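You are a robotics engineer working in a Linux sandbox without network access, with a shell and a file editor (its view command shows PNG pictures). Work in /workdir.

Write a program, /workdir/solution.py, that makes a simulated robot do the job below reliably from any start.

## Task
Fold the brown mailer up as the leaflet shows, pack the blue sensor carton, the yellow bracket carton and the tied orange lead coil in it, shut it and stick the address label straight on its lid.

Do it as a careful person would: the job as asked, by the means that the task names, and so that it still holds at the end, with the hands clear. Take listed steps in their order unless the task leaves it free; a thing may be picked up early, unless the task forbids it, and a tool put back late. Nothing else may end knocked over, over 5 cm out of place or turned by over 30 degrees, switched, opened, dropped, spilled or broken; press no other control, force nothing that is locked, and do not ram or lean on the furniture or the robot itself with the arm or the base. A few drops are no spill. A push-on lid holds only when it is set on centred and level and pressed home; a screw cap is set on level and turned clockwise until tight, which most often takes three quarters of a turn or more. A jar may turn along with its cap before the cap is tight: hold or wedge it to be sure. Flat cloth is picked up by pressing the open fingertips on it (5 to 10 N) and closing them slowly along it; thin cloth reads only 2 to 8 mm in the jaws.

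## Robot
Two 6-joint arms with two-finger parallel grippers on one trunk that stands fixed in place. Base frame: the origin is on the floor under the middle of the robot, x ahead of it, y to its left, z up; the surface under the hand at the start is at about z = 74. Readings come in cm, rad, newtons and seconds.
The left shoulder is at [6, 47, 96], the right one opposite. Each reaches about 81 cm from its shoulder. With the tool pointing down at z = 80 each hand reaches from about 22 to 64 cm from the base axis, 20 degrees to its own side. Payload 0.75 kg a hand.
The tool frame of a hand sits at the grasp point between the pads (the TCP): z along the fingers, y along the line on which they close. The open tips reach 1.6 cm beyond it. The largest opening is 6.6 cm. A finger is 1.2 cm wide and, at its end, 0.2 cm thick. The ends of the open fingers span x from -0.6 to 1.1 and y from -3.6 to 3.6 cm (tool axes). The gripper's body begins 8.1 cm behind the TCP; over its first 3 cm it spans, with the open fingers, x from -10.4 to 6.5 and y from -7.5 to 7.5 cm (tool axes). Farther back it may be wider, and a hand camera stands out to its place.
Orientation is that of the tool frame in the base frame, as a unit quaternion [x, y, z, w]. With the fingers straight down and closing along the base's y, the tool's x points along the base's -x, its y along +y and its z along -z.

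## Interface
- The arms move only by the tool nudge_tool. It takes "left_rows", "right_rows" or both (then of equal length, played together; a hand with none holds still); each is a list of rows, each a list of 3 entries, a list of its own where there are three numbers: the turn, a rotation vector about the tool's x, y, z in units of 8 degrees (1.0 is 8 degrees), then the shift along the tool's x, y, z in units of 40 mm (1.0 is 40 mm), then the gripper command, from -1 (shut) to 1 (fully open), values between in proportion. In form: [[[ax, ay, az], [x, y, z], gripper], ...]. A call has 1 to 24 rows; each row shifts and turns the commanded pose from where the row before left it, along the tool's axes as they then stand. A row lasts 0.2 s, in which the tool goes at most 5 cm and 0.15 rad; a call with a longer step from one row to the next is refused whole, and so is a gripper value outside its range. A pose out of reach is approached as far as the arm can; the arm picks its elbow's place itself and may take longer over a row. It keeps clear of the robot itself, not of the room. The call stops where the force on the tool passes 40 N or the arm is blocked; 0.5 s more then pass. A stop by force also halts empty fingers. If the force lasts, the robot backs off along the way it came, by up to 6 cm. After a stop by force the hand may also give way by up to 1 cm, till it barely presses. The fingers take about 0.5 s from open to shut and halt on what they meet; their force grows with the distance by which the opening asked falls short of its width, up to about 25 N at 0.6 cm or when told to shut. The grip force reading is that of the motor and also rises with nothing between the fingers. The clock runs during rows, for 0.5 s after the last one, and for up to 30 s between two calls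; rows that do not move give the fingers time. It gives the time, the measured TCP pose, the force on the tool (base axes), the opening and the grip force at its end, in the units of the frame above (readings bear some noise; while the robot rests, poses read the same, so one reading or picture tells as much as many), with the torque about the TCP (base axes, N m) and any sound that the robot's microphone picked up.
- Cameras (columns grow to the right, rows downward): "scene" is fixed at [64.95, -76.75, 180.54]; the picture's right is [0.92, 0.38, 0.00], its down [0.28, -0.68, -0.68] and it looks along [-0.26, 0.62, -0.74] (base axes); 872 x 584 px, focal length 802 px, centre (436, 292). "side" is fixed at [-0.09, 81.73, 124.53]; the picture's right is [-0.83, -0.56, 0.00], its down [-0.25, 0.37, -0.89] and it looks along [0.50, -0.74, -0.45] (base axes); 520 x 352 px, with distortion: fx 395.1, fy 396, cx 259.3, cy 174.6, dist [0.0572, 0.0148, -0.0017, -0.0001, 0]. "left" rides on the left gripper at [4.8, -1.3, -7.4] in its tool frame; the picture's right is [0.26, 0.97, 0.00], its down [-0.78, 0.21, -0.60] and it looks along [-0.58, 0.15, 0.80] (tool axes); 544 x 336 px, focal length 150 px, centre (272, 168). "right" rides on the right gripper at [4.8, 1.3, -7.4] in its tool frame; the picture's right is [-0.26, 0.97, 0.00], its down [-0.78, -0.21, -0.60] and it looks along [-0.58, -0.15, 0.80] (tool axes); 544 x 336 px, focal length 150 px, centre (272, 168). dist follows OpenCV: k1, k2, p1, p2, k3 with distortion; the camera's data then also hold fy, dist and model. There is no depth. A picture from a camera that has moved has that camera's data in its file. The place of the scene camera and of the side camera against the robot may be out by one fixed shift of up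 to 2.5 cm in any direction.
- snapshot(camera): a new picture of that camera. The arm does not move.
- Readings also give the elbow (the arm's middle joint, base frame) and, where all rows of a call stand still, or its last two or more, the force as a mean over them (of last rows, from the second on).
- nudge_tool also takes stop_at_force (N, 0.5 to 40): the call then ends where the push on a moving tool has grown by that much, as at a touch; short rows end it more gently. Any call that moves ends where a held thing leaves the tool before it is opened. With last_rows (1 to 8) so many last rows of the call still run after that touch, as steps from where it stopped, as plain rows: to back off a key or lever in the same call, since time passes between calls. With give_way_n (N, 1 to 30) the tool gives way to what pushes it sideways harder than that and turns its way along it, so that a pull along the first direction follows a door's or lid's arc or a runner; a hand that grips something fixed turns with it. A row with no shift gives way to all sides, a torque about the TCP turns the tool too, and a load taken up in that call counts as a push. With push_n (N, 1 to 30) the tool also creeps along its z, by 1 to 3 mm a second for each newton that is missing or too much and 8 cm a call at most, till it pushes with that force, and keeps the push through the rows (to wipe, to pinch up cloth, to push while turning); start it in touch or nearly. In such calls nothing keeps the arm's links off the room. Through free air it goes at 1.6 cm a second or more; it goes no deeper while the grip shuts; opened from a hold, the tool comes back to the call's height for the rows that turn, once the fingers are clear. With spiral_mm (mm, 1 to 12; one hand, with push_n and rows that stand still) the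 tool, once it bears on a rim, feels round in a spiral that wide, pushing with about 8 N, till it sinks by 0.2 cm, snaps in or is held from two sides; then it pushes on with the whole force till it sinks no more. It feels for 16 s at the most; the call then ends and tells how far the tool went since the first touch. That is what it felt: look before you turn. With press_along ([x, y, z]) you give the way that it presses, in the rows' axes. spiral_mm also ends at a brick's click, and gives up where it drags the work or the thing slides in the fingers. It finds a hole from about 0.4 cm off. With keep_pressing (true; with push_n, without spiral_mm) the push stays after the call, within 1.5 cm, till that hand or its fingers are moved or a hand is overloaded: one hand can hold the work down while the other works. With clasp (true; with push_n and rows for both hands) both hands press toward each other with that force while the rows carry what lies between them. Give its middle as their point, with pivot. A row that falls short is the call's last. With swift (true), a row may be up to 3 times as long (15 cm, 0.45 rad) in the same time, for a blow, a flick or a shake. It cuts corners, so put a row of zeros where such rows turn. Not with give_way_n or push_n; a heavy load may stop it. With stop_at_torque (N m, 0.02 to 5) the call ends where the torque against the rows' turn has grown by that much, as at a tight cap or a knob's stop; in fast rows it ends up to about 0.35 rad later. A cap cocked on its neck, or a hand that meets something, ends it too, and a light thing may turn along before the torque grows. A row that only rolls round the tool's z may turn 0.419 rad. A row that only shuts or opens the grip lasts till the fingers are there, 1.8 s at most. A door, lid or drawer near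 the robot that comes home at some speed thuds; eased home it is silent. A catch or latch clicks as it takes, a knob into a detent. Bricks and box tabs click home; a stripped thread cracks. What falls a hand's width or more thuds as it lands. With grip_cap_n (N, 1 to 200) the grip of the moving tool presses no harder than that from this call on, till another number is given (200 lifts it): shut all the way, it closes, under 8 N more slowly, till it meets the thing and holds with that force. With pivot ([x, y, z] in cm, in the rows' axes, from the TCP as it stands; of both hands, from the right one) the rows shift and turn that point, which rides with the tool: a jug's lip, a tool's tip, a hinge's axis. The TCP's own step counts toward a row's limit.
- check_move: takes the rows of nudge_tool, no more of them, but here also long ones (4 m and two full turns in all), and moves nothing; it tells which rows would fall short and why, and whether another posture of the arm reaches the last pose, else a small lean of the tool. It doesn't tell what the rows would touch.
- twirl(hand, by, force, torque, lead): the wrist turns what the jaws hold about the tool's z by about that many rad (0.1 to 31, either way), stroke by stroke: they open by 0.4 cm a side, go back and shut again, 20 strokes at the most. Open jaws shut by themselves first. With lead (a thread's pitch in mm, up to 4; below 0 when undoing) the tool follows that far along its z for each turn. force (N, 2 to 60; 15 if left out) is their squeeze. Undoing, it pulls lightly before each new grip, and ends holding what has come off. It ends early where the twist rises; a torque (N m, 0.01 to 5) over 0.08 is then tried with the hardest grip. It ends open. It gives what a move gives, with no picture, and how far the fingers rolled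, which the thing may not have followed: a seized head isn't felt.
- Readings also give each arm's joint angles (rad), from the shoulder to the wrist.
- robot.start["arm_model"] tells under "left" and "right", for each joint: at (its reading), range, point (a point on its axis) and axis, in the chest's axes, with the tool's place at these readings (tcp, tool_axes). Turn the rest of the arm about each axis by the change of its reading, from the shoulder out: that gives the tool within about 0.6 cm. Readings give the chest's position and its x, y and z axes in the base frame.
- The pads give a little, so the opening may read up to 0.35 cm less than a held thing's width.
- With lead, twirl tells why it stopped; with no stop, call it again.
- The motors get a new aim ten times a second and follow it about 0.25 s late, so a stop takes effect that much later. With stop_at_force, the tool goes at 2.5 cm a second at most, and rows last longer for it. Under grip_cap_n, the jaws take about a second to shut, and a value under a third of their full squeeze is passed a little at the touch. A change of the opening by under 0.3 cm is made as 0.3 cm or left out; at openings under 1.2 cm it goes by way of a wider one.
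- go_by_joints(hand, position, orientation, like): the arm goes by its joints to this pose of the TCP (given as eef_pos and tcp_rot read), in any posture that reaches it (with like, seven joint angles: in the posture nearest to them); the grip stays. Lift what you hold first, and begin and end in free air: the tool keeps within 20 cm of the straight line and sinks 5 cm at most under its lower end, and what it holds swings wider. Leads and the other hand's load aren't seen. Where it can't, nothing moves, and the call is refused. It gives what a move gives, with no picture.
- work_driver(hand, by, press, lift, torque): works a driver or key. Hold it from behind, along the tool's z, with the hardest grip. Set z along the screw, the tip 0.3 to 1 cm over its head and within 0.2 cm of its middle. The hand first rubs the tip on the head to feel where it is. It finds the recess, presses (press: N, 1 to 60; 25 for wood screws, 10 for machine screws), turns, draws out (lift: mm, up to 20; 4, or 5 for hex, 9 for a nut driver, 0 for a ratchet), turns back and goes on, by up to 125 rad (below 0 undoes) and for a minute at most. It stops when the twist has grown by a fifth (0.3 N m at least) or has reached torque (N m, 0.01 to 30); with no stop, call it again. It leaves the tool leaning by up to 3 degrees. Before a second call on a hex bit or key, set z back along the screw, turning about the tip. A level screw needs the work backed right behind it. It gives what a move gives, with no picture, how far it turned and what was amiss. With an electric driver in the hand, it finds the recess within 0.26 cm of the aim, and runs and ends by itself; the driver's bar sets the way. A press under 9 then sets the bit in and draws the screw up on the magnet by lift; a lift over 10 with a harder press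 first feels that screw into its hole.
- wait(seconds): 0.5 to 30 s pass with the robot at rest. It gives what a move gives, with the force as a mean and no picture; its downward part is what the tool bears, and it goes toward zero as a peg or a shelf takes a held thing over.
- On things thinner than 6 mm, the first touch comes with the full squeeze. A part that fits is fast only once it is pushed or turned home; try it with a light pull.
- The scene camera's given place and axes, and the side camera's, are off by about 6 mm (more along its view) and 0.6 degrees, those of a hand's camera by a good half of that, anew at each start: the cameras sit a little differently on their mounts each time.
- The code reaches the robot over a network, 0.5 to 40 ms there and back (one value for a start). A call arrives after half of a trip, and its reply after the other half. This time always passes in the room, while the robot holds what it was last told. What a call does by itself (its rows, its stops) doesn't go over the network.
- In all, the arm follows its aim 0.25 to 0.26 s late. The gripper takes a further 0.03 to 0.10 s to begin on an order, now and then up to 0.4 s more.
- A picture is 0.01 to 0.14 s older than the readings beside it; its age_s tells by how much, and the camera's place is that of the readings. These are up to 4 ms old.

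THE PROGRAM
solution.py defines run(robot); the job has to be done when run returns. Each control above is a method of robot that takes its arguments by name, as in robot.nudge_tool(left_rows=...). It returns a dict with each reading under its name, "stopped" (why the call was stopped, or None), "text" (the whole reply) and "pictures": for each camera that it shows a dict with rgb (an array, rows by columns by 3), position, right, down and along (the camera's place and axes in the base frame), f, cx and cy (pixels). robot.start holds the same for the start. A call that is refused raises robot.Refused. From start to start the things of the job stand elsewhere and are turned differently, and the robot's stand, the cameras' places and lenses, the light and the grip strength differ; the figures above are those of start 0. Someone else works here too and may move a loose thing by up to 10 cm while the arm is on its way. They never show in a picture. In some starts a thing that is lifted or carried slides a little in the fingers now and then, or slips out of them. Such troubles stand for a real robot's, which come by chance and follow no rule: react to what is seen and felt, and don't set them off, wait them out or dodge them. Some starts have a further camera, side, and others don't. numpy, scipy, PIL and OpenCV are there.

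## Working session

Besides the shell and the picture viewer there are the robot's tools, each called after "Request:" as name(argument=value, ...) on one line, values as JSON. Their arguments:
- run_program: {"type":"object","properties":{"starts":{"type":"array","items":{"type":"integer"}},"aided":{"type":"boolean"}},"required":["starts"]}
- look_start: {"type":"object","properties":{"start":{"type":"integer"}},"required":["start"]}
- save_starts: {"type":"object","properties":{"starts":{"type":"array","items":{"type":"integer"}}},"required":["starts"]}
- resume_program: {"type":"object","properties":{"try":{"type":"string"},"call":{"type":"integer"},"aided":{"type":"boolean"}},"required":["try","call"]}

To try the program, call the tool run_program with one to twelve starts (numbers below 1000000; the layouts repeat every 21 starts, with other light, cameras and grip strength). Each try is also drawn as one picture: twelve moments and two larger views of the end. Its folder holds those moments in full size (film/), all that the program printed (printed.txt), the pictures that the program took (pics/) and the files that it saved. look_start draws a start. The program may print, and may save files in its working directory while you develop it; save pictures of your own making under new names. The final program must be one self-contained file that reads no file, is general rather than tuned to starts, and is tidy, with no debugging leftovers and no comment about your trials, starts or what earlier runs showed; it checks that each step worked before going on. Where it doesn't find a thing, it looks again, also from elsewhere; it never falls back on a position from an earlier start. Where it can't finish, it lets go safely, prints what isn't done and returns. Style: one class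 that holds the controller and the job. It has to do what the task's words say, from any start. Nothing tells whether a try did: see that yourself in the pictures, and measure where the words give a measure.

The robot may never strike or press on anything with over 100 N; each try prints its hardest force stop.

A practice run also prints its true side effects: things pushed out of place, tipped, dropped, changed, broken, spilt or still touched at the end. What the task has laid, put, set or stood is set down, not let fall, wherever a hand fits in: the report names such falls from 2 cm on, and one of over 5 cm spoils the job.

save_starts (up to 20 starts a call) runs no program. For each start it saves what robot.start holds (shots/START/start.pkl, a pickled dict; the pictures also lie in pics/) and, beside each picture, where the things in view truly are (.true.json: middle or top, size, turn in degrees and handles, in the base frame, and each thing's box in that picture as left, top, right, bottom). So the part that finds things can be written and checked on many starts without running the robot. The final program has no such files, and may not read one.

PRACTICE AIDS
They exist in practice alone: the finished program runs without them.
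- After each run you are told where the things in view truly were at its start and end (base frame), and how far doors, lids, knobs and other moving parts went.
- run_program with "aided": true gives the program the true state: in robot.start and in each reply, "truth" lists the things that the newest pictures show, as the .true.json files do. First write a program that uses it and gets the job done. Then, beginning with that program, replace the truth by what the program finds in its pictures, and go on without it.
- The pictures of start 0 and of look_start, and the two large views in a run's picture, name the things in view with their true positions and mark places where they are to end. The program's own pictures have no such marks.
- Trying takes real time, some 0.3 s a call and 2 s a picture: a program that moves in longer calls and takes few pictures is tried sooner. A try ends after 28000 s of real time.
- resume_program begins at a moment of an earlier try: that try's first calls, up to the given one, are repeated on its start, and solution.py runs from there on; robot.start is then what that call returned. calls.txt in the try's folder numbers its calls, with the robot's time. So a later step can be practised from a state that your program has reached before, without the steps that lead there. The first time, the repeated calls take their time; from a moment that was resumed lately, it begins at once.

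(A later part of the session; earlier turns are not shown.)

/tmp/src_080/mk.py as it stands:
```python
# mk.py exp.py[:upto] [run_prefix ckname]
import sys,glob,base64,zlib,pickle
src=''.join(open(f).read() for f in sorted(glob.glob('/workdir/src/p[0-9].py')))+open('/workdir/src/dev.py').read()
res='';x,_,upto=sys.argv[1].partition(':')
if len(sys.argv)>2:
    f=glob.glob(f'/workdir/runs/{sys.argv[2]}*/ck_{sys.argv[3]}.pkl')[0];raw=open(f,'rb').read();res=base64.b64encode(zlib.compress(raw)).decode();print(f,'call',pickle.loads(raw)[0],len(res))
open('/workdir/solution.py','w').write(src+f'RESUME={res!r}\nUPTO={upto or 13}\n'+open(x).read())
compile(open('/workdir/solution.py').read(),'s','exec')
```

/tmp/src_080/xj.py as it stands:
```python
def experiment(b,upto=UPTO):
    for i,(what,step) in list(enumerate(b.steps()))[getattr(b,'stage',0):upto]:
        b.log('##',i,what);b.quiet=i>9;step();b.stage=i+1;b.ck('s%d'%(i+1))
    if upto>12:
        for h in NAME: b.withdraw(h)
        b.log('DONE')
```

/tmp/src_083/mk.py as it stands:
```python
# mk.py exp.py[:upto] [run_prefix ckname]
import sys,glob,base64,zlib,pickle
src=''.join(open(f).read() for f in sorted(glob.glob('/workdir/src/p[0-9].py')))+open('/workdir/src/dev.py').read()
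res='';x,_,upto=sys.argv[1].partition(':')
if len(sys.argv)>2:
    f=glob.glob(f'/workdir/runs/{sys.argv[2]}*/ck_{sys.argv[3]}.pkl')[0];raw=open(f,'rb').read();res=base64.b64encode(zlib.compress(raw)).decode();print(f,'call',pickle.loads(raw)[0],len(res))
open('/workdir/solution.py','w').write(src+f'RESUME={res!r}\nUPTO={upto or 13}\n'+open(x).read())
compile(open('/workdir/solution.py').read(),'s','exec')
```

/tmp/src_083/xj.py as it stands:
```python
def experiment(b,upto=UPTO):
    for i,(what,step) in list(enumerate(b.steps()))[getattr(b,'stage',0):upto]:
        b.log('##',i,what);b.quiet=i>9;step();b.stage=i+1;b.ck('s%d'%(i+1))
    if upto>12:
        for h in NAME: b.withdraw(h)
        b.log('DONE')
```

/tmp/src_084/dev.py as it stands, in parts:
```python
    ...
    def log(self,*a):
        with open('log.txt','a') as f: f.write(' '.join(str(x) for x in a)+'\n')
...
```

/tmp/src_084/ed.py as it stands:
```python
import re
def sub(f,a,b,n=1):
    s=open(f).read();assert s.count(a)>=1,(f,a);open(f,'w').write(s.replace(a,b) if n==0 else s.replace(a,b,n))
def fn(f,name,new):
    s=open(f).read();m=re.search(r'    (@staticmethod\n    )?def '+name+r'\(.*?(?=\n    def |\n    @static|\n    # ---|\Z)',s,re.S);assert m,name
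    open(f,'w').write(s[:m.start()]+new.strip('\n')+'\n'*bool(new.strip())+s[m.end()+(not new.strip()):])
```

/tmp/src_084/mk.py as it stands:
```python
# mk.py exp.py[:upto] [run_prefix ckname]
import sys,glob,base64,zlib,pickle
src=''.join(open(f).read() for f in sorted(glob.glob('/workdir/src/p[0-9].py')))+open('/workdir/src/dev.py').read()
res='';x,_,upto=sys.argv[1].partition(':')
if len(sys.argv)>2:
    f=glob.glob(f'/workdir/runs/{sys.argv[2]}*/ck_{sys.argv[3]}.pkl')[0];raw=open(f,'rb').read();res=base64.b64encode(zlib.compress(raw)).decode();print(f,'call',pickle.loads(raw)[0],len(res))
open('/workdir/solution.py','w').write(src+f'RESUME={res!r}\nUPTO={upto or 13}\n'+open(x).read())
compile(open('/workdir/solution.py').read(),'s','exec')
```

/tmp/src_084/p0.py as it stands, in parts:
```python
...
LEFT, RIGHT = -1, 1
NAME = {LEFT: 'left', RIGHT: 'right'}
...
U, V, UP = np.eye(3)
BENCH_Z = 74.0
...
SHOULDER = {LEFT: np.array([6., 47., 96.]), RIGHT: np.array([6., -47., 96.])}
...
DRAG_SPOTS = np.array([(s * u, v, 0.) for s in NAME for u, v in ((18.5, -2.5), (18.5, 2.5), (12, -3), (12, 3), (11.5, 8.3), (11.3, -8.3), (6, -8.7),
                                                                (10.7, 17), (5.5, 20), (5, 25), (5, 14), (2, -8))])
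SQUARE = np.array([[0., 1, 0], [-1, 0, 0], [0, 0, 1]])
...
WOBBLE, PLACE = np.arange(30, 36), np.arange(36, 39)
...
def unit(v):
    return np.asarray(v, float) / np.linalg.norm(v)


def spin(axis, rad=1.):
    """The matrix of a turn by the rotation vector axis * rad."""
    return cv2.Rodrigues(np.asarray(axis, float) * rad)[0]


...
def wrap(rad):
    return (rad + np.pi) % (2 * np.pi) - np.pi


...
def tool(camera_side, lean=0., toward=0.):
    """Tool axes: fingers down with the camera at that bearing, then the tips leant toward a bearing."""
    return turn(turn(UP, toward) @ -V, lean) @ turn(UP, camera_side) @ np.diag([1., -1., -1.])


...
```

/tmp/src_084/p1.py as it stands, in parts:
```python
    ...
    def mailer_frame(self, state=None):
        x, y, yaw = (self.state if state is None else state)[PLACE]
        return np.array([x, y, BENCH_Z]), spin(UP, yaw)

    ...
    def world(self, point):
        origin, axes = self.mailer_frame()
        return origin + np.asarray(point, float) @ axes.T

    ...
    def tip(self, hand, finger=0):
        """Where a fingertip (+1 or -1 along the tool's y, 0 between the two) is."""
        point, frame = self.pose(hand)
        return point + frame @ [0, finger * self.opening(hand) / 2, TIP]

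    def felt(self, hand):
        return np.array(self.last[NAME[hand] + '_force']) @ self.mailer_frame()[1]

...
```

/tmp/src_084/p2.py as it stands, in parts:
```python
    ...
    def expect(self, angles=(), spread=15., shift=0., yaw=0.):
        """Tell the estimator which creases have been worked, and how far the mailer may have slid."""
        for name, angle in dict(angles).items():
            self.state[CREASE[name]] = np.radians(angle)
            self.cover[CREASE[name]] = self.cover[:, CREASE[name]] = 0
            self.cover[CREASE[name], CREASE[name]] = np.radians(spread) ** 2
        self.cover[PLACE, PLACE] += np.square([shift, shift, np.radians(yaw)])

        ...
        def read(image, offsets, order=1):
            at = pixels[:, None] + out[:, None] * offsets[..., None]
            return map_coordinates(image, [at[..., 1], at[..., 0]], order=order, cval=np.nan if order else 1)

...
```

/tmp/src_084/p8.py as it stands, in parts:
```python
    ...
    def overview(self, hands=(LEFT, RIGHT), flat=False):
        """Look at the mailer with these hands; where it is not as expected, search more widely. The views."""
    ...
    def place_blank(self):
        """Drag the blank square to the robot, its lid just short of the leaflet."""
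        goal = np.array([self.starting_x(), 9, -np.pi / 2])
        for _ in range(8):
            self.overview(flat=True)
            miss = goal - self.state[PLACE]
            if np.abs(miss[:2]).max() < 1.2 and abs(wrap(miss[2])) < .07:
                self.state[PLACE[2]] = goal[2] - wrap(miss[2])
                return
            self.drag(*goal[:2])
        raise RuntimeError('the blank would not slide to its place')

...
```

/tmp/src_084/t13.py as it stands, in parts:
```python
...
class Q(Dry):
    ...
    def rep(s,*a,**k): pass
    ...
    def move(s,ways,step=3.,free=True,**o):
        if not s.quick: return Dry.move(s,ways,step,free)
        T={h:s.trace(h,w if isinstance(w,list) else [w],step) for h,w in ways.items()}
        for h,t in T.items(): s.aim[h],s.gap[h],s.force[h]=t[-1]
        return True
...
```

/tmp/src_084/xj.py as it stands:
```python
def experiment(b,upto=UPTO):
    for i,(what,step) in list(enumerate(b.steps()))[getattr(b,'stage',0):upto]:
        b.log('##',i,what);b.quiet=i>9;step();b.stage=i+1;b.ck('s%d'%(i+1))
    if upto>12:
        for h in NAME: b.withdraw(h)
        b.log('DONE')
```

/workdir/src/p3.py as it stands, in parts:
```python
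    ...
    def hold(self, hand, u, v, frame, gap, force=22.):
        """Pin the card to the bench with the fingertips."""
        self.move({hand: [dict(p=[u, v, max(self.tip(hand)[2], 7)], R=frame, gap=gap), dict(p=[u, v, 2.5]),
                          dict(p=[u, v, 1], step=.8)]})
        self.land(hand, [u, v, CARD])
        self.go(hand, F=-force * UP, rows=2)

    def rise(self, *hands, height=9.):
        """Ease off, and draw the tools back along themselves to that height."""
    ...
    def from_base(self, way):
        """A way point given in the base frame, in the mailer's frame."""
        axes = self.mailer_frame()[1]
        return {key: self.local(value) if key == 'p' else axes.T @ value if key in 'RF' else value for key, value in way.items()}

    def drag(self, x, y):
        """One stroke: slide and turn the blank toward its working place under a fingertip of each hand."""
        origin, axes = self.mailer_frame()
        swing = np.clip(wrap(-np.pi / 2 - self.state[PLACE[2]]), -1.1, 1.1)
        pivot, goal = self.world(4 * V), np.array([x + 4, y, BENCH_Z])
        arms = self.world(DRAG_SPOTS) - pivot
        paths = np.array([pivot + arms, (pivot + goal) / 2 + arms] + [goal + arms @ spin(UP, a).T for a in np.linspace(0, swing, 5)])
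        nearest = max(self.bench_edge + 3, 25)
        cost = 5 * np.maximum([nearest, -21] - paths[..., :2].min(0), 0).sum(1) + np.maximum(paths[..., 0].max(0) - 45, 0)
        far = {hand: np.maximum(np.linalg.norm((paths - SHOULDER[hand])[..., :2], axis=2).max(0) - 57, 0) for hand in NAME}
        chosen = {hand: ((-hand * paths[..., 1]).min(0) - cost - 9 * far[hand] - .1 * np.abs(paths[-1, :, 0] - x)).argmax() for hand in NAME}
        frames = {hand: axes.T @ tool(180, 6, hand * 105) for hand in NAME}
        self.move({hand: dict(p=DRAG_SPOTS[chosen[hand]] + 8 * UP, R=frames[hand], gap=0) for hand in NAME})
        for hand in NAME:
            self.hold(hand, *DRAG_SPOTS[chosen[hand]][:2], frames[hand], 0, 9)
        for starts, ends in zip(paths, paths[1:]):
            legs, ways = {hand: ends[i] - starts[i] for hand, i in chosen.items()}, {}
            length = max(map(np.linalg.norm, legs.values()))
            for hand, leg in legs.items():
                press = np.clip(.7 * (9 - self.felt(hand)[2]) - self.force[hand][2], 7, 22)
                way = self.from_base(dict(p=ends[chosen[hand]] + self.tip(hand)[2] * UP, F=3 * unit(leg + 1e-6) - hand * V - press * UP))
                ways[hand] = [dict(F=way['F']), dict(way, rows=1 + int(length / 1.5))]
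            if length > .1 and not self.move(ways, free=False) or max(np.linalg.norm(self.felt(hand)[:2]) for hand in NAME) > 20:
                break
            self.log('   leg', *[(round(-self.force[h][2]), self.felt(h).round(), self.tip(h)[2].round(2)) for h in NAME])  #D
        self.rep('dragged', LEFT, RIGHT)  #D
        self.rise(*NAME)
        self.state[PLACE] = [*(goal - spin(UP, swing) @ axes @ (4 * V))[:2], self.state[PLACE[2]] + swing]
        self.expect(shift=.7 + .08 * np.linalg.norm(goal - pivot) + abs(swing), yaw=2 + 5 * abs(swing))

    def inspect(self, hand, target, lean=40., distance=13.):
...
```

```bash
cd /workdir; for s in 108 52; do ./L 170 085_start$s '## 2' | sed 's/array//g' | head -48; done
```

```text
/workdir/runs/085_start108
## 2 lay the blank square
 look pic26 l ok 193 0.25 [41.4 -1.5 35.5] err [ 0.2 -0.4 -1.5] 
 look pic26 r ok 206 0.25 [41.4 -1.6 35.5] err [ 0.2 -0.5 -1.5] 
 leg (11, ([-1., -7., 8.]), np.float64(0.43)) (9, ([-5., -6., 9.]), np.float64(0.03))
 leg (12, ([ 0., -5., 8.]), np.float64(0.43)) (9, ([-4., -4., 5.]), np.float64(-0.02))
 leg (12, ([-1., 2., 1.]), np.float64(0.29)) (12, ([ 8., -1., 9.]), np.float64(-0.02))
!!! stopped in row 5 (left hand): the force on the tool passed its limit at 52 N (the readings are from after the stop)
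 102 t=157 dragged l tip [13. 30.5 0.1] err [0. 0. 0.] F [ 0. -1. 4.] gap 0.0 0.0
 102 t=157 dragged r tip [-4.6 1.3 0.2] err [0. 0. 0.] F [-4. -1. 1.] gap 0.0 25.0
 look pic28 l BAD 87 2.00 [ 26.2 2. -15.9] err [ -8.7 -2.7 -41.9] 
 look pic28 r BAD 72 1.25 [ 24.9 4.8 -20.5] err [-10. 0.1 -46.5] 
blank [ 0.81 35. 4. ] 24.0
 look pic30 l ok 191 0.25 [35. 4.3 25.1] err [ 0.1 -0.4 -0.9] 
 look pic30 r ok 200 0.25 [35.1 4.3 25.1] err [ 0.2 -0.4 -0.9] 
 leg (7, ([-4., 0., 6.]), np.float64(0.42)) (7, ([-6., 0., 6.]), np.float64(0.0))
 leg (9, ([-6., 1., 12.]), np.float64(0.4)) (9, ([-6., -1., 6.]), np.float64(0.0))
 leg (7, ([-8., 4., 14.]), np.float64(0.35)) (11, ([ 8., -0., 10.]), np.float64(-0.06))
 leg (7, ([-6., 5., 14.]), np.float64(0.29)) (10, ([ 7., -2., 10.]), np.float64(-0.07))
 leg (7, ([-6., 7., 15.]), np.float64(0.24)) (10, ([ 7., -0., 9.]), np.float64(-0.11))
 leg (7, ([-5., 10., 15.]), np.float64(0.19)) (10, ([ 0., -6., 8.]), np.float64(-0.14))
 123 t=180 dragged l tip [24.4 9.3 0.2] err [ 0.5 0.4 -0. ] F [-5. 10. 15.] gap 0.0 23.9
 123 t=180 dragged r tip [-8.6 0.2 -0.1] err [ 0.1 -0. -0. ] F [ 0. -6. 8.] gap 0.0 24.3
 look pic32 l ok 204 0.25 [ 33.1 6.4 -31.3] err [-0.2 -0.3 -1.3] 
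 look pic32 r ok 214 0.25 [ 33.5 6.5 -30.8] err [ 0.2 -0.2 -0.8] 
 leg (7, ([-3., 2., 6.]), np.float64(0.42)) (9, ([-3., 8., 8.]), np.float64(-0.03))
 leg (9, ([-4., 3., 9.]), np.float64(0.41)) (9, ([-3., 7., 8.]), np.float64(-0.02))
 leg (9, ([-3., -3., 6.]), np.float64(0.4)) (10, ([3., 8., 8.]), np.float64(-0.05))
 leg (11, ([-6., -4., 11.]), np.float64(0.38)) (10, ([4., 8., 8.]), np.float64(-0.07))
 leg (9, ([-6., -4., 10.]), np.float64(0.31)) (11, ([ 3., 6., 10.]), np.float64(-0.09))
 leg (9, ([-8., -2., 13.]), np.float64(0.31)) (11, ([ 6., 3., 11.]), np.float64(-0.12))
 141 t=201 dragged l tip [-1.3 15.8 0.3] err [ 0. 0.3 -0. ] F [-8. -2. 13.] gap 0.0 25.8
 141 t=201 dragged r tip [ 1.5 -10.5 -0.1] err [ 0.6 -0.1 -0. ] F [ 6. 3. 11.] gap 0.0 25.8
 look pic34 l ok 230 0.25 [ 31.5 9.1 -84.5] err [ 0.2 -0.1 -1.5] 
 look pic34 r ok 221 0.25 [ 31.7 9. -84.1] err [ 0.4 -0.2 -1.1] 
 leg (9, ([-2., -2., 5.]), np.float64(0.39)) (8, ([-6., -0., 8.]), np.float64(-0.05))
 leg (12, ([-2., -3., 8.]), np.float64(0.37)) (9, ([-7., -0., 6.]), np.float64(-0.03))
 leg (13, ([ 1., -8., 14.]), np.float64(0.33)) (11, ([-3., 7., 9.]), np.float64(-0.07))
 leg (9, ([-0., -8., 12.]), np.float64(0.34)) (11, ([ 0., 6., 11.]), np.float64(-0.07))
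 leg (7, ([ 0., -7., 9.]), np.float64(0.35)) (10, ([-0., 5., 10.]), np.float64(-0.08))
 leg (7, ([-0., -6., 9.]), np.float64(0.33)) (9, ([-1., 6., 9.]), np.float64(-0.08))
 159 t=220 dragged l tip [-18.3 5. 0.3] err [-0.1 0.3 -0. ] F [-0. -6. 9.] gap 0.0 24.8
 159 t=220 dragged r tip [18.3 -4.1 -0.1] err [0.2 0.1 0. ] F [-1. 6. 9.] gap 0.0 25.6
 look pic36 l ok 225 0.25 [ 31.8 9.2 -89.9] err [ 0.1 -0. -0.9] 
 look pic36 r ok 225 0.25 [ 32.1 9.1 -89.5] err [ 0.4 -0.1 -0.5] 
== ck s3 163 t=223
end t=223 calls 163
/workdir/runs/085_start52
## 2 lay the blank square
 look pic21 l ok 200 0.25 [40.3 5.4 85.2] err [-0.1 0.2 -0.8] 
 look pic21 r ok 204 0.25 [40.3 5.3 85.3] err [-0.1 0.1 -0.7] 
 leg (8, ([-6., -3., 5.]), np.float64(0.01)) (11, ([-6., 3., 7.]), np.float64(-0.07))
 leg (11, ([-6., -4., 7.]), np.float64(0.03)) (12, ([-7., 3., 8.]), np.float64(-0.09))
 leg (12, ([-1., 5., 8.]), np.float64(0.0)) (13, ([ 6., -7., 12.]), np.float64(-0.09))
 leg (13, ([ 3., 8., 12.]), np.float64(-0.01)) (11, ([ 3., -7., 10.]), np.float64(-0.1))
 leg (11, ([ 3., 8., 13.]), np.float64(-0.02)) (11, ([ 1., -7., 12.]), np.float64(-0.1))
 leg (9, ([ 4., 7., 12.]), np.float64(0.02)) (9, ([ 1., -4., 5.]), np.float64(-0.12))
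 76 t=106 dragged l tip [12.8 -4. 0. ] err [ 0.4 -0.3 0. ] F [ 4. 7. 12.] gap 0.0 15.5
 76 t=106 dragged r tip [-8.4 12.6 -0.1] err [-0. 0.5 -0. ] F [ 1. -4. 5.] gap 0.0 16.9
 look pic23 l ok 182 0.25 [36.6 5.8 31. ] err [ 0. -0.1 0. ] 
 look pic23 r ok 187 0.25 [36.4 5.9 30.6] err [-0.2 -0. -0.4] 
 leg (9, ([-2., 3., 2.]), np.float64(0.08)) (7, ([-4., 1., 8.]), np.float64(-0.07))
 leg (14, ([-5., 4., 10.]), np.float64(0.03)) (8, ([-7., 1., 6.]), np.float64(-0.08))
 leg (13, ([-7., 4., 11.]), np.float64(-0.02)) (10, ([ 9., -2., 12.]), np.float64(-0.13))
 leg (12, ([-7., 6., 16.]), np.float64(-0.04)) (8, ([ 6., -3., 10.]), np.float64(-0.11))
 leg (7, ([-10., 16., 20.]), np.float64(-0.35)) (8, ([ 5., -3., 10.]), np.float64(-0.15))
!!! stopped in row 4 (left hand): the force on the tool passed its limit at 40 N (the readings are from after the stop)
 95 t=128 dragged l tip [20.6 12.5 -0.3] err [0. 0. 0.] F [ 3. -6. 1.] gap 0.0 0.1
 95 t=128 dragged r tip [-10.3 -1.7 -0.1] err [0. 0. 0.] F [-1. 1. 2.] gap 0.0 16.8
 look pic25 l BAD 68 1.50 [ 27.4 11.2 -37.7] err [ -5. 4.6 -30.7] 
 look pic25 r ok 199 0.25 [32.6 6.8 -7.5] err [ 0.2 0.2 -0.5] 
blank [ 0.8 32.5 7. ] -8.0
 look pic27 l ok 198 0.25 [32.1 6.5 -7.4] err [-0.3 -0.1 -0.4] 
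 look pic27 r ok 211 0.25 [32.4 6.6 -7.3] err [ 0. -0. -0.3] 
 leg (7, ([-5., 1., 9.]), np.float64(0.02)) (8, ([-5., -2., 6.]), np.float64(-0.05))
 leg (7, ([-5., 2., 10.]), np.float64(0.01)) (10, ([-6., -3., 7.]), np.float64(-0.06))
 leg (7, ([-5., -1., 9.]), np.float64(-0.03)) (11, ([ 7., 3., 12.]), np.float64(-0.1))
 leg (7, ([-6., -0., 8.]), np.float64(-0.05)) (9, ([6., 3., 9.]), np.float64(-0.1))
 leg (8, ([-7., 3., 14.]), np.float64(-0.1)) (9, ([ 6., 1., 10.]), np.float64(-0.09))
 leg (7, ([-9., 3., 13.]), np.float64(-0.13)) (9, ([ 0., -4., 6.]), np.float64(-0.11))
 117 t=153 dragged l tip [ 9.9 19.2 -0.1] err [-0.1 0.9 -0. ] F [-9. 3. 13.] gap 0.0 14.6
 117 t=153 dragged r tip [-5.9 -8.5 -0.1] err [-0.5 -0.2 -0. ] F [ 0. -4. 6.] gap 0.0 16.4
 look pic29 l ok 225 0.25 [ 32.5 7.5 -63.2] err [-0.1 0.1 -0.2] 
 look pic29 r ok 216 0.25 [ 32.7 7.4 -62.9] err [ 0.1 -0. 0.1] 
 leg (7, ([-6., 3., 20.]), np.float64(0.02)) (9, ([-2., 5., 8.]), np.float64(-0.07))
 leg (7, ([-6., 5., 17.]), np.float64(0.0)) (10, ([-3., 7., 10.]), np.float64(-0.08))
 leg (7, ([-2., -6., 13.]), np.float64(-0.0)) (9, ([-0., 7., 9.]), np.float64(-0.05))
 leg (7, ([-2., -7., 12.]), np.float64(0.01)) (9, ([ 2., 7., 11.]), np.float64(-0.08))
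 leg (7, ([-3., -6., 13.]), np.float64(-0.03)) (8, ([ 3., 6., 10.]), np.float64(-0.07))
 leg (7, ([-3., -7., 13.]), np.float64(-0.03)) (7, ([1., 7., 7.]), np.float64(-0.08))
 136 t=173 dragged l tip [-17.7 11.2 -0. ] err [-0.6 0.4 -0. ] F [-3. -7. 13.] gap 0.0 16.6
 136 t=173 dragged r tip [ 13.7 -10.5 -0.1] err [ 0.1 0. -0. ] F [1. 7. 7.] gap 0.0 15.9
 look pic31 l ok 222 0.25 [ 32.2 8.9 -87.5] err [ 0. 0.1 -0.5] 
 look pic31 r ok 225 0.25 [ 32.3 8.9 -87.4] err [ 0.1 0.1 -0.4] 
== ck s3 140 t=176
```

```bash
cd /workdir/src; cat > /tmp/e1.py <<'E'
exec(open('/workdir/src/ed.py').read())
fn('p3.py','drag','''
    def drag(self, x, y):
        """One stroke: slide and turn the blank toward its working place under a fingertip of each hand, till one slips off."""
        axes, swing = self.mailer_frame()[1], np.clip(wrap(-np.pi / 2 - self.state[PLACE[2]]), -1.1, 1.1)
        pivot, goal = self.world(4 * V), np.array([x + 4, y, BENCH_Z])
        stations = [(pivot, 0), ((pivot + goal) / 2, 0)] + [(goal, angle) for angle in np.linspace(0, swing, 5)]
        paths = np.array([middle + (self.world(DRAG_SPOTS) - pivot) @ spin(UP, angle).T for middle, angle in stations])
        nearest = max(self.bench_edge + 3, 25)
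        cost = 5 * np.maximum([nearest, -21] - paths[..., :2].min(0), 0).sum(1) + np.maximum(paths[..., 0].max(0) - 45, 0)
        far = {hand: np.maximum(np.linalg.norm((paths - SHOULDER[hand])[..., :2], axis=2).max(0) - 57, 0) for hand in NAME}
        chosen = {hand: ((-hand * paths[..., 1]).min(0) - cost - 9 * far[hand] - .1 * np.abs(paths[-1, :, 0] - x)).argmax() for hand in NAME}
        self.log('   spots', *DRAG_SPOTS[list(chosen.values()), :2])  #D
        frames = {hand: axes.T @ tool(180, 6, hand * 105) for hand in NAME}
        self.move({hand: dict(p=DRAG_SPOTS[chosen[hand]] + 8 * UP, R=frames[hand], gap=0) for hand in NAME})
        for hand in NAME:
            self.hold(hand, *DRAG_SPOTS[chosen[hand]][:2], frames[hand], 0, 9)
        for (middle, angle), starts, ends in zip(stations[1:], paths, paths[1:]):
            length, level, ways = np.linalg.norm(ends - starts, axis=1)[list(chosen.values())].max(), {}, {}
            for hand, i in chosen.items():
                level[hand], press = self.tip(hand)[2], np.clip(.7 * (9 - self.felt(hand)[2]) - self.force[hand][2], 7, 22)
                way = self.from_base(dict(p=ends[i] + level[hand] * UP, F=3 * unit(ends[i] - starts[i] + 1e-6) - hand * V - press * UP))
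                ways[hand] = [dict(F=way['F']), dict(way, rows=1 + int(length / 1.5))]
            if not self.move(ways, free=False) or any(self.tip(hand)[2] < level[hand] - .12 for hand in NAME):
                self.log('   OFF', *[(self.felt(h).round(), self.tip(h)[2].round(2).item()) for h in NAME])  #D
                break
        self.rep('dragged', LEFT, RIGHT)  #D
        self.rise(*NAME)
        self.state[PLACE] = [*(middle - spin(UP, angle) @ axes @ (4 * V))[:2], self.state[PLACE[2]] + angle]
        self.expect(shift=.7 + .08 * np.linalg.norm(goal - pivot) + abs(swing), yaw=2 + 5 * abs(swing))
''')
sub('p0.py',"(10.7, 17), (5.5, 20), (5, 25), (5, 14)","(10.7, 17), (4, 19.5), (1, 23.5), (5, 14)")
sub('p8.py',"""        for _ in range(8):
            self.overview(flat=True)""","""        for _ in range(10):
            self.overview(flat=True)""")
E
python3 /tmp/e1.py; python3 mk.py xj.py:3; python3 t13.py "range(21)" 2>&1 | tail -25
```

```text
0 21.0 62 o[42 48] drag drag drag b[40  8] y[41  3] o[38 -2] (55, 0)
1 19.5 64 b[41 48] o[52 48] y[45 58] drag b[40  8] y[41  3] o[38 -2] (55, 15)
2 17.5 64 y[39 49] b[41 60] o[33 66] drag b[40  8] y[41  3] o[38 -2] (37, 0)
3 21.5 63 b[44 48] y[34 48] o[46 58] drag drag b[40  8] y[41  3] o[38 -2] (43, 8)
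4 19.5 66 o[42 48] b[33 54] y[42 59] drag drag b[40  8] y[41  3] o[38 -2] (31, 15)
5 26.5 72 y[44 48] o[34 48] drag drag b[40  8] y[41  3] o[38 -2] (55, 15)
6 19.0 68 o[39 48] b[43 58] y[33 56] drag b[40  8] y[41  3] o[38 -2] (43, 15)
7 22.5 68 b[45 48] y[35 48] o[47 58] drag b[40  8] y[41  3] o[38 -2] (55, 0)
8 27.5 72 b[39 48] y[39 58] o[48 48] drag drag drag b[40  8] y[41  3] o[38 -2] (55, 8)
9 21.5 64 o[39 48] y[47 55] b[35 58] drag b[40  8] y[41  3] o[38 -2] (55, 0)
10 20.0 66 y[42 48] o[44 58] drag drag drag b[40  8] y[41  3] o[38 -2] (28, -8)
11 22.0 73 y[44 52] o[35 48] drag drag b[40  8] y[41  3] o[38 -2] (55, 0)
12 27.0 76 b[39 48] y[47 55] o[36 58] drag b[40  8] y[41  3] o[38 -2] (55, 8)
13 17.5 63 y[39 48] b[44 58] drag b[40  8] y[41  3] o[38 -2] (55, -8)
14 18.4 68 o[41 48] y[44 58] drag b[40  8] y[41  3] o[38 -2] (55, 15)
15 18.5 59 b[33 48] y[54 48] drag b[40  8] y[41  3] o[38 -2] (46, 0)
16 21.5 71 o[40 48] y[41 59] b[33 65] drag drag b[40  8] y[41  3] o[38 -2] (55, 0)
17 22.5 67 y[45 48] o[34 48] drag b[40  8] y[41  3] o[38 -2] (55, 8)
18 20.0 67 o[44 48] y[33 48] b[43 58] drag drag b[40  8] y[41  3] o[38 -2] (55, -8)
19 28.0 73 y[40 48] o[43 58] drag drag drag b[40  8] y[41  3] o[38 -2] (55, 0)
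20 22.8 66 b[39 48] y[50 48] drag b[40  8] y[41  3] o[38 -2] (34, 8)
```

```bash
cd /workdir/src; python3 mk.py xj.py
```

```text
(no output)
```

Request:
run_program(starts=[66,73,82,74,75,76,77,78,79,80], aided=true)

```text
start 66: the program ran to its end; ended at 900 s after 494 calls; force stops 0; side effects: none; picture: runs/086_start66/film.png
truly, at the start (base frame, cm): brown mailer middle [41.2, -1.1, 74.1], turned 37.0 degrees; blue sensor carton middle [43.8, 39.7, 74.9], turned -19.0 degrees; brown mailer inside top [40.9, -0.8, 74.3], turned 37.0 degrees; yellow bracket carton middle [26.4, 31.4, 74.9], turned -159.0 degrees; tied orange lead coil middle [45.8, 26.0, 74.8], turned -19.0 degrees; address label middle [34.9, -35.6, 81.5], turned -73.0 degrees; brown mailer right lid wing middle [39.3, 18.8, 74.1], turned to 0.0 degrees (shut 90.0, open 0.0); brown mailer left outer wall middle [31.3, -8.4, 74.1], turned to -0.0 degrees (shut 90.0, open 0.0); brown mailer left wall top middle [28.7, -10.3, 74.1], turned to 0.0 degrees (shut 90.0, open 0.0); brown mailer left front ear middle [37.0, -14.7, 74.1], turned to -0.0 degrees (shut 90.0, open 0.0); brown mailer left inner wall middle [26.2, -12.2, 74.1], turned to 0.0 degrees (shut 90.0, open 0.0); brown mailer left back ear middle [26.9, -1.2, 74.1], turned to 0.0 degrees (shut 90.0, open 0.0); brown mailer front wall middle [46.2, -7.9, 74.1], turned to 0.0 degrees (shut 90.0, open 0.0); brown mailer back wall middle [36.0, 5.8, 74.1], turned to -0.0 degrees (shut 90.0, open 0.0); brown mailer tuck flap middle [26.3, 19.0, 74.1], turned to -0.0 degrees (shut 90.0, open 0.0); brown mailer right back ear middle [45.4, 12.5, 74.1], turned to 0.0 degrees (shut 90.0, open 0.0)
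truly, at the end (base frame, cm): brown mailer middle [40.3, 3.7, 74.1], turned -91.0 degrees; blue sensor carton middle [41.2, 9.1, 75.2], turned 0.0 degrees; brown mailer inside top [40.7, 3.7, 74.3], turned -91.0 degrees; yellow bracket carton middle [42.1, 4.3, 75.2], turned -1.0 degrees; tied orange lead coil middle [39.0, -1.7, 75.1], turned 92.0 degrees; address label middle [40.3, 1.9, 79.9], turned -94.0 degrees; label feeder middle [39.0, -34.3, 77.7], turned -73.0 degrees; brown mailer left wall top middle [40.5, 12.7, 80.0], turned to 81.3 degrees (shut 90.0, open 0.0); brown mailer right wall top middle [40.1, -5.4, 80.0], turned to 90.4 degrees (shut 90.0, open 0.0); brown mailer left front ear middle [37.3, 12.7, 76.9], turned to 89.5 degrees (shut 90.0, open 0.0); brown mailer right front ear middle [36.9, -5.3, 76.9], turned to 89.5 degrees (shut 90.0, open 0.0); brown mailer left outer wall middle [40.5, 13.0, 77.1], turned to 89.6 degrees (shut 90.0, open 0.0); brown mailer right outer wall middle [40.1, -5.7, 77.1], turned to 89.5 degrees (shut 90.0, open 0.0); brown mailer left lid wing middle [40.5, 11.9, 77.6], turned to 88.9 degrees (shut 90.0, open 0.0); brown mailer left inner wall middle [40.4, 12.3, 77.2], turned to 97.9 degrees (shut 90.0, open 0.0); brown mailer right lid wing middle [40.2, -4.6, 77.6], turned to 88.9 degrees (shut 90.0, open 0.0)
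truly, parts that move: brown mailer right lid wing turns from 90 (shut) to 0 (open) degrees: 0 at the start, 0 to 103 on the way, 88.9 at the end; brown mailer left outer wall turns from 90 (shut) to 0 (open) degrees: -0 at the start, -0.1 to 90.4 on the way, 89.6 at the end; brown mailer left wall top turns from 90 (shut) to 0 (open) degrees: 0 at the start, -0.5 to 98.3 on the way, 81.3 at the end; brown mailer left front ear turns from 90 (shut) to 0 (open) degrees: -0 at the start, -43 to 154.3 on the way, 89.5 at the end; brown mailer left inner wall turns from 90 (shut) to 0 (open) degrees: 0 at the start, 0 to 112.4 on the way, 97.9 at the end; brown mailer left back ear turns from 90 (shut) to 0 (open) degrees: 0 at the start, -72.5 to 148.7 on the way, 89.5 at the end; brown mailer front wall turns from 90 (shut) to 0 (open) degrees: 0 at the start, 0 to 150.2 on the way, 89.4 at the end; brown mailer back wall turns from 90 (shut) to 0 (open) degrees: -0 at the start, -0.1 to 160.9 on the way, 90.9 at the end

start 73: the program ran to its end; ended at 894 s after 507 calls; force stops 0; side effects: none; picture: runs/086_start73/film.png
truly, at the start (base frame, cm): brown mailer middle [40.4, 5.2, 74.1], turned 86.0 degrees; blue sensor carton middle [60.1, 41.3, 74.9], turned -38.0 degrees; brown mailer inside top [40.0, 5.2, 74.3], turned 86.0 degrees; yellow bracket carton middle [45.6, 39.3, 74.9], turned -128.0 degrees; tied orange lead coil middle [53.1, 30.8, 74.8], turned 115.0 degrees; address label middle [50.1, -38.3, 81.5], turned -68.0 degrees; brown mailer right inner wall middle [41.8, 23.8, 74.1], turned to 0.0 degrees (shut 90.0, open 0.0); brown mailer right wall top middle [41.6, 20.7, 74.1], turned to 0.0 degrees (shut 90.0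, open 0.0); brown mailer left back ear middle [31.1, -5.6, 74.1], turned to 0.0 degrees (shut 90.0, open 0.0); brown mailer left lid wing middle [22.6, -3.8, 74.1], turned to 0.0 degrees (shut 90.0, open 0.0); brown mailer back wall middle [31.9, 5.9, 74.1], turned to -0.0 degrees (shut 90.0, open 0.0); brown mailer right outer wall middle [41.3, 17.4, 74.1], turned to -0.0 degrees (shut 90.0, open 0.0); brown mailer lid middle [23.5, 6.5, 74.1], turned to -0.0 degrees (shut 90.0, open 0.0); brown mailer left outer wall middle [39.5, -7.0, 74.1], turned to -0.0 degrees (shut 90.0, open 0.0); brown mailer right front ear middle [49.7, 16.0, 74.1], turned to -0.0 degrees (shut 90.0, open 0.0); brown mailer left wall top middle [39.2, -10.2, 74.1], turned to 0.0 degrees (shut 90.0, open 0.0)
truly, at the end (base frame, cm): brown mailer middle [39.8, 4.2, 74.1], turned -91.0 degrees; blue sensor carton middle [40.5, 9.8, 75.2], turned -1.0 degrees; brown mailer inside top [40.2, 4.2, 74.3], turned -91.0 degrees; yellow bracket carton middle [41.6, 4.9, 75.2], turned 179.0 degrees; tied orange lead coil middle [38.5, -0.3, 75.1], turned 127.0 degrees; address label middle [39.9, 2.4, 79.9], turned -94.0 degrees; brown mailer left wall top middle [39.9, 13.2, 80.0], turned to 80.7 degrees (shut 90.0, open 0.0); brown mailer right wall top middle [39.6, -4.8, 79.9], turned to 93.4 degrees (shut 90.0, open 0.0); brown mailer left front ear middle [36.8, 13.3, 76.9], turned to 89.5 degrees (shut 90.0, open 0.0); brown mailer left outer wall middle [39.9, 13.6, 77.1], turned to 89.6 degrees (shut 90.0, open 0.0); brown mailer left lid wing middle [40.0, 12.4, 77.6], turned to 88.9 degrees (shut 90.0, open 0.0); brown mailer left inner wall middle [39.9, 12.8, 77.2], turned to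 98.5 degrees (shut 90.0, open 0.0); brown mailer right front ear middle [36.4, -4.7, 76.9], turned to 89.5 degrees (shut 90.0, open 0.0); brown mailer right outer wall middle [39.6, -5.1, 77.1], turned to 89.5 degrees (shut 90.0, open 0.0); brown mailer left back ear middle [43.1, 13.2, 76.9], turned to 89.5 degrees (shut 90.0, open 0.0); brown mailer right lid wing middle [39.7, -4.0, 77.6], turned to 88.9 degrees (shut 90.0, open 0.0)
truly, parts that move: brown mailer right inner wall turns from 90 (shut) to 0 (open) degrees: 0 at the start, 0 to 110.9 on the way, 85.9 at the end; brown mailer right wall top turns from 90 (shut) to 0 (open) degrees: 0 at the start, -0.3 to 98.9 on the way, 93.4 at the end; brown mailer left back ear turns from 90 (shut) to 0 (open) degrees: 0 at the start, -72.1 to 146.1 on the way, 89.5 at the end; brown mailer left lid wing turns from 90 (shut) to 0 (open) degrees: 0 at the start, -0.2 to 93 on the way, 88.9 at the end; brown mailer back wall turns from 90 (shut) to 0 (open) degrees: -0 at the start, -0 to 160.5 on the way, 90.9 at the end; brown mailer right outer wall turns from 90 (shut) to 0 (open) degrees: -0 at the start, -3.4 to 90.4 on the way, 89.5 at the end; brown mailer lid turns from 90 (shut) to 0 (open) degrees: -0 at the start, -0.7 to 91.5 on the way, 91.5 at the end; brown mailer left outer wall turns from 90 (shut) to 0 (open) degrees: -0 at the start, -0.3 to 90.3 on the way, 89.6 at the end

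start 82: the program ran to its end; ended at 927 s after 546 calls; force stops 0; side effects: none; picture: runs/086_start82/film.png
truly, at the start (base frame, cm): brown mailer middle [42.2, -5.2, 74.1], turned 49.0 degrees; blue sensor carton middle [68.8, 41.1, 74.9], turned 21.0 degrees; brown mailer inside top [41.9, -4.9, 74.3], turned 49.0 degrees; yellow bracket carton middle [67.5, 26.2, 74.9], turned -79.0 degrees; tied orange lead coil middle [46.2, 22.8, 74.8], turned -129.0 degrees; address label middle [42.8, -34.0, 81.5], turned -102.0 degrees; brown mailer left outer wall middle [34.2, -14.4, 74.1], turned to -0.0 degrees (shut 90.0, open 0.0); brown mailer left back ear middle [28.3, -8.3, 74.1], turned to 0.0 degrees (shut 90.0, open 0.0); brown mailer left wall top middle [32.1, -16.9, 74.1], turned to 0.0 degrees (shut 90.0, open 0.0); brown mailer back wall middle [35.8, 0.4, 74.1], turned to -0.0 degrees (shut 90.0, open 0.0); brown mailer left inner wall middle [30.0, -19.3, 74.1], turned to 0.0 degrees (shut 90.0, open 0.0); brown mailer left front ear middle [41.1, -19.4, 74.1], turned to -0.0 degrees (shut 90.0, open 0.0); brown mailer left lid wing middle [22.6, -1.8, 74.1], turned to 0.0 degrees (shut 90.0, open 0.0); brown mailer front wall middle [48.7, -10.8, 74.1], turned to 0.0 degrees (shut 90.0, open 0.0); brown mailer lid middle [29.4, 5.9, 74.1], turned to -0.0 degrees (shut 90.0, open 0.0); brown mailer right back ear middle [43.4, 9.0, 74.1], turned to 0.0 degrees (shut 90.0, open 0.0)
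truly, at the end (base frame, cm): brown mailer middle [42.5, 9.7, 74.1], turned -111.0 degrees; blue sensor carton middle [45.8, 15.0, 75.2], turned -24.0 degrees; brown mailer inside top [42.9, 9.5, 74.3], turned -111.0 degrees; yellow bracket carton middle [44.6, 10.0, 75.2], turned -25.0 degrees; tied orange lead coil middle [39.3, 5.5, 75.1], turned -84.0 degrees; address label middle [42.4, 7.7, 81.5], turned -112.0 degrees; brown mailer lid middle [42.7, 9.6, 81.4], turned to 73.5 degrees (shut 90.0, open 0.0); brown mailer back wall middle [47.7, 7.7, 77.1], turned to 91.3 degrees (shut 90.0, open 0.0); brown mailer right wall top middle [39.2, 1.3, 79.9], turned to 94.7 degrees (shut 90.0, open 0.0); brown mailer right lid wing middle [39.1, 2.2, 79.4], turned to 88.5 degrees (shut 90.0, open 0.0); brown mailer left wall top middle [45.8, 18.1, 80.0], turned to 82.7 degrees (shut 90.0, open 0.0); brown mailer left lid wing middle [45.1, 17.5, 79.4], turned to 88.5 degrees (shut 90.0, open 0.0); brown mailer right back ear middle [42.1, 0.2, 76.9], turned to 89.5 degrees (shut 90.0, open 0.0); brown mailer tuck flap middle [35.7, 12.4, 81.6], turned to 44.5 degrees (shut 90.0, open 0.0); brown mailer right inner wall middle [39.3, 1.6, 77.0], turned to 84.6 degrees (shut 90.0, open 0.0); brown mailer left back ear middle [48.7, 17.0, 76.9], turned to 89.5 degrees (shut 90.0, open 0.0)
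truly, parts that move: brown mailer left outer wall turns from 90 (shut) to 0 (open) degrees: -0 at the start, -0.1 to 90.4 on the way, 89.6 at the end; brown mailer left back ear turns from 90 (shut) to 0 (open) degrees: 0 at the start, -72.8 to 145.3 on the way, 89.5 at the end; brown mailer left wall top turns from 90 (shut) to 0 (open) degrees: 0 at the start, -0.4 to 98.8 on the way, 82.7 at the end; brown mailer back wall turns from 90 (shut) to 0 (open) degrees: -0 at the start, -0.1 to 160.9 on the way, 91.3 at the end; brown mailer left inner wall turns from 90 (shut) to 0 (open) degrees: 0 at the start, 0 to 110.8 on the way, 96.6 at the end; brown mailer left front ear turns from 90 (shut) to 0 (open) degrees: -0 at the start, -38.7 to 146.8 on the way, 89.5 at the end; brown mailer left lid wing turns from 90 (shut) to 0 (open) degrees: 0 at the start, -0.1 to 92.1 on the way, 88.5 at the end; brown mailer front wall turns from 90 (shut) to 0 (open) degrees: 0 at the start, 0 to 148.3 on the way, 90.7 at the end

start 74: the program ran to its end; ended at 895 s after 506 calls; force stops 0; side effects: none; picture: runs/086_start74/film.png
truly, at the start (base frame, cm): brown mailer middle [39.1, 7.8, 74.1], turned 148.0 degrees; blue sensor carton middle [56.7, 39.7, 74.9], turned -117.0 degrees; brown mailer inside top [38.9, 7.4, 74.3], turned 148.0 degrees; yellow bracket carton middle [44.1, 42.9, 74.9], turned -64.0 degrees; tied orange lead coil middle [38.3, 30.0, 74.8], turned -44.0 degrees; address label middle [42.8, -32.4, 81.5], turned -125.0 degrees; brown mailer back wall middle [34.6, 0.5, 74.1], turned to -0.0 degrees (shut 90.0, open 0.0); brown mailer lid middle [30.2, -6.7, 74.1], turned to -0.0 degrees (shut 90.0, open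 0.0); brown mailer left back ear middle [44.5, -5.4, 74.1], turned to 0.0 degrees (shut 90.0, open 0.0); brown mailer left lid wing middle [38.9, -12.1, 74.1], turned to 0.0 degrees (shut 90.0, open 0.0); brown mailer right back ear middle [24.9, 6.6, 74.1], turned to 0.0 degrees (shut 90.0, open 0.0); brown mailer right lid wing middle [21.4, -1.3, 74.1], turned to 0.0 degrees (shut 90.0, open 0.0); brown mailer left outer wall middle [49.5, 1.4, 74.1], turned to -0.0 degrees (shut 90.0, open 0.0); brown mailer tuck flap middle [26.0, -13.5, 74.1], turned to -0.0 degrees (shut 90.0, open 0.0); brown mailer right outer wall middle [28.7, 14.2, 74.1], turned to -0.0 degrees (shut 90.0, open 0.0); brown mailer left wall top middle [52.3, -0.3, 74.1], turned to 0.0 degrees (shut 90.0, open 0.0)
truly, at the end (base frame, cm): brown mailer middle [40.9, 4.5, 74.1], turned -91.0 degrees; blue sensor carton middle [41.9, 9.9, 75.2], turned 179.0 degrees; brown mailer inside top [41.3, 4.5, 74.3], turned -91.0 degrees; yellow bracket carton middle [42.4, 5.2, 75.2], turned 179.0 degrees; tied orange lead coil middle [39.0, -0.5, 75.1], turned 83.0 degrees; address label middle [41.3, 2.2, 79.9], turned -92.0 degrees; brown mailer left wall top middle [41.0, 13.5, 80.0], turned to 81.1 degrees (shut 90.0, open 0.0); brown mailer left front ear middle [37.8, 13.6, 76.9], turned to 89.5 degrees (shut 90.0, open 0.0); brown mailer left outer wall middle [41.0, 13.9, 77.1], turned to 89.6 degrees (shut 90.0, open 0.0); brown mailer left lid wing middle [41.0, 12.8, 77.6], turned to 88.9 degrees (shut 90.0, open 0.0); brown mailer left inner wall middle [41.0, 13.2, 77.2], turned to 98.2 degrees (shut 90.0, open 0.0); brown mailer right wall top middle [40.8, -4.5, 79.9], turned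 to 93.6 degrees (shut 90.0, open 0.0); label feeder middle [46.4, -34.9, 77.7], turned -125.0 degrees; brown mailer left back ear middle [44.1, 13.5, 76.9], turned to 89.5 degrees (shut 90.0, open 0.0); brown mailer right front ear middle [37.6, -4.5, 76.9], turned to 89.5 degrees (shut 90.0, open 0.0); brown mailer right outer wall middle [40.8, -4.8, 77.1], turned to 89.5 degrees (shut 90.0, open 0.0)
truly, parts that move: brown mailer back wall turns from 90 (shut) to 0 (open) degrees: -0 at the start, -0 to 160.8 on the way, 91 at the end; brown mailer lid turns from 90 (shut) to 0 (open) degrees: -0 at the start, -0.6 to 91.4 on the way, 91.4 at the end; brown mailer left back ear turns from 90 (shut) to 0 (open) degrees: 0 at the start, -72.5 to 141.6 on the way, 89.5 at the end; brown mailer left lid wing turns from 90 (shut) to 0 (open) degrees: 0 at the start, 0 to 94 on the way, 88.9 at the end; brown mailer right back ear turns from 90 (shut) to 0 (open) degrees: 0 at the start, -73.6 to 149 on the way, 89.5 at the end; brown mailer right lid wing turns from 90 (shut) to 0 (open) degrees: 0 at the start, 0 to 93.6 on the way, 88.9 at the end; brown mailer left outer wall turns from 90 (shut) to 0 (open) degrees: -0 at the start, -0.3 to 90.4 on the way, 89.6 at the end; brown mailer tuck flap turns from 90 (shut) to 0 (open) degrees: -0 at the start, -0.1 to 113.1 on the way, 88.1 at the end

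start 75: the program ran to its end; ended at 874 s after 485 calls; force stops 0; side effects: none; picture: runs/086_start75/film.png
truly, at the start (base frame, cm): brown mailer middle [39.0, -11.4, 74.1], turned -95.0 degrees; blue sensor carton middle [34.3, 25.0, 74.9], turned -61.0 degrees; brown mailer inside top [39.4, -11.4, 74.3], turned -95.0 degrees; yellow bracket carton middle [45.3, 24.0, 74.9], turned -11.0 degrees; tied orange lead coil middle [59.4, 20.6, 74.8], turned -65.0 degrees; address label middle [50.2, -33.3, 81.5], turned -85.0 degrees; brown mailer front wall middle [30.5, -10.7, 74.1], turned to 0.0 degrees (shut 90.0, open 0.0); brown mailer right front ear middle [29.6, -22.1, 74.1], turned to -0.0 degrees (shut 90.0, open 0.0); brown mailer right outer wall middle [37.9, -23.6, 74.1], turned to -0.0 degrees (shut 90.0, open 0.0); brown mailer right wall top middle [37.7, -26.8, 74.1], turned to 0.0 degrees (shut 90.0, open 0.0); brown mailer right inner wall middle [37.4, -30.0, 74.1], turned to 0.0 degrees (shut 90.0, open 0.0); brown mailer back wall middle [47.5, -12.1, 74.1], turned to -0.0 degrees (shut 90.0, open 0.0); brown mailer left front ear middle [31.5, 0.7, 74.1], turned to -0.0 degrees (shut 90.0, open 0.0); brown mailer right back ear middle [46.4, -23.6, 74.1], turned to 0.0 degrees (shut 90.0, open 0.0); brown mailer left outer wall middle [40.0, 0.8, 74.1], turned to -0.0 degrees (shut 90.0, open 0.0); brown mailer left inner wall middle [40.5, 7.2, 74.1], turned to 0.0 degrees (shut 90.0, open 0.0)
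truly, at the end (base frame, cm): brown mailer middle [41.1, 3.7, 74.1], turned -93.0 degrees; blue sensor carton middle [41.9, 9.4, 75.2], turned -5.0 degrees; brown mailer inside top [41.5, 3.7, 74.3], turned -93.0 degrees; yellow bracket carton middle [42.7, 4.2, 75.2], turned 0.0 degrees; tied orange lead coil middle [38.6, -1.3, 75.1], turned 36.0 degrees; address label middle [41.7, 1.5, 79.9], turned -94.0 degrees; brown mailer left wall top middle [41.5, 12.7, 80.0], turned to 81.0 degrees (shut 90.0, open 0.0); brown mailer right wall top middle [40.7, -5.3, 80.0], turned to 89.0 degrees (shut 90.0, open 0.0); brown mailer left front ear middle [38.3, 12.9, 76.9], turned to 89.5 degrees (shut 90.0, open 0.0); brown mailer right front ear middle [37.5, -5.2, 76.9], turned to 89.5 degrees (shut 90.0, open 0.0); brown mailer left outer wall middle [41.5, 13.0, 77.1], turned to 89.6 degrees (shut 90.0, open 0.0); brown mailer right outer wall middle [40.6, -5.6, 77.1], turned to 89.5 degrees (shut 90.0, open 0.0); brown mailer left lid wing middle [41.5, 11.9, 77.6], turned to 88.9 degrees (shut 90.0, open 0.0); brown mailer left inner wall middle [41.5, 12.3, 77.2], turned to 98.2 degrees (shut 90.0, open 0.0); brown mailer right lid wing middle [40.8, -4.5, 77.6], turned to 88.9 degrees (shut 90.0, open 0.0); brown mailer right inner wall middle [40.7, -4.9, 77.1], turned to 90.3 degrees (shut 90.0, open 0.0)
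truly, parts that move: brown mailer front wall turns from 90 (shut) to 0 (open) degrees: 0 at the start, 0 to 90.5 on the way, 89.3 at the end; brown mailer right front ear turns from 90 (shut) to 0 (open) degrees: -0 at the start, -28.3 to 147.9 on the way, 89.5 at the end; brown mailer right outer wall turns from 90 (shut) to 0 (open) degrees: -0 at the start, -5.7 to 90.4 on the way, 89.5 at the end; brown mailer right wall top turns from 90 (shut) to 0 (open) degrees: 0 at the start, -0.2 to 99.6 on the way, 89 at the end; brown mailer right inner wall turns from 90 (shut) to 0 (open) degrees: 0 at the start, 0 to 107.3 on the way, 90.3 at the end; brown mailer back wall turns from 90 (shut) to 0 (open) degrees: -0 at the start, -0 to 161.1 on the way, 91 at the end; brown mailer left front ear turns from 90 (shut) to 0 (open) degrees: -0 at the start, -40.8 to 149.1 on the way, 89.5 at the end; brown mailer right back ear turns from 90 (shut) to 0 (open) degrees: 0 at the start, -74.5 to 149.5 on the way, 89.5 at the end

start 76: the program ran to its end; ended at 819 s after 448 calls; force stops 0; side effects: none; picture: runs/086_start76/film.png
truly, at the start (base frame, cm): brown mailer middle [26.3, -4.8, 74.1], turned -75.0 degrees; blue sensor carton middle [44.5, 23.3, 74.9], turned -173.0 degrees; brown mailer inside top [26.7, -4.7, 74.3], turned -75.0 degrees; yellow bracket carton middle [34.9, 33.4, 74.9], turned 19.0 degrees; tied orange lead coil middle [61.4, 31.2, 74.8], turned 3.0 degrees; address label middle [40.5, -38.4, 81.5], turned -60.0 degrees; brown mailer right back ear middle [37.4, -13.7, 74.1], turned to 0.0 degrees (shut 90.0, open 0.0); brown mailer back wall middle [34.6, -2.6, 74.1], turned to -0.0 degrees (shut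 90.0, open 0.0); brown mailer right outer wall middle [29.4, -16.6, 74.1], turned to -0.0 degrees (shut 90.0, open 0.0); brown mailer right wall top middle [30.3, -19.8, 74.1], turned to 0.0 degrees (shut 90.0, open 0.0); brown mailer right lid wing middle [45.4, -10.4, 74.1], turned to 0.0 degrees (shut 90.0, open 0.0); brown mailer lid middle [42.7, -0.4, 74.1], turned to -0.0 degrees (shut 90.0, open 0.0); brown mailer right inner wall middle [31.1, -22.8, 74.1], turned to 0.0 degrees (shut 90.0, open 0.0); brown mailer right front ear middle [21.1, -18.0, 74.1], turned to -0.0 degrees (shut 90.0, open 0.0); brown mailer front wall middle [18.1, -7.0, 74.1], turned to 0.0 degrees (shut 90.0, open 0.0); brown mailer left lid wing middle [40.1, 9.6, 74.1], turned to 0.0 degrees (shut 90.0, open 0.0)
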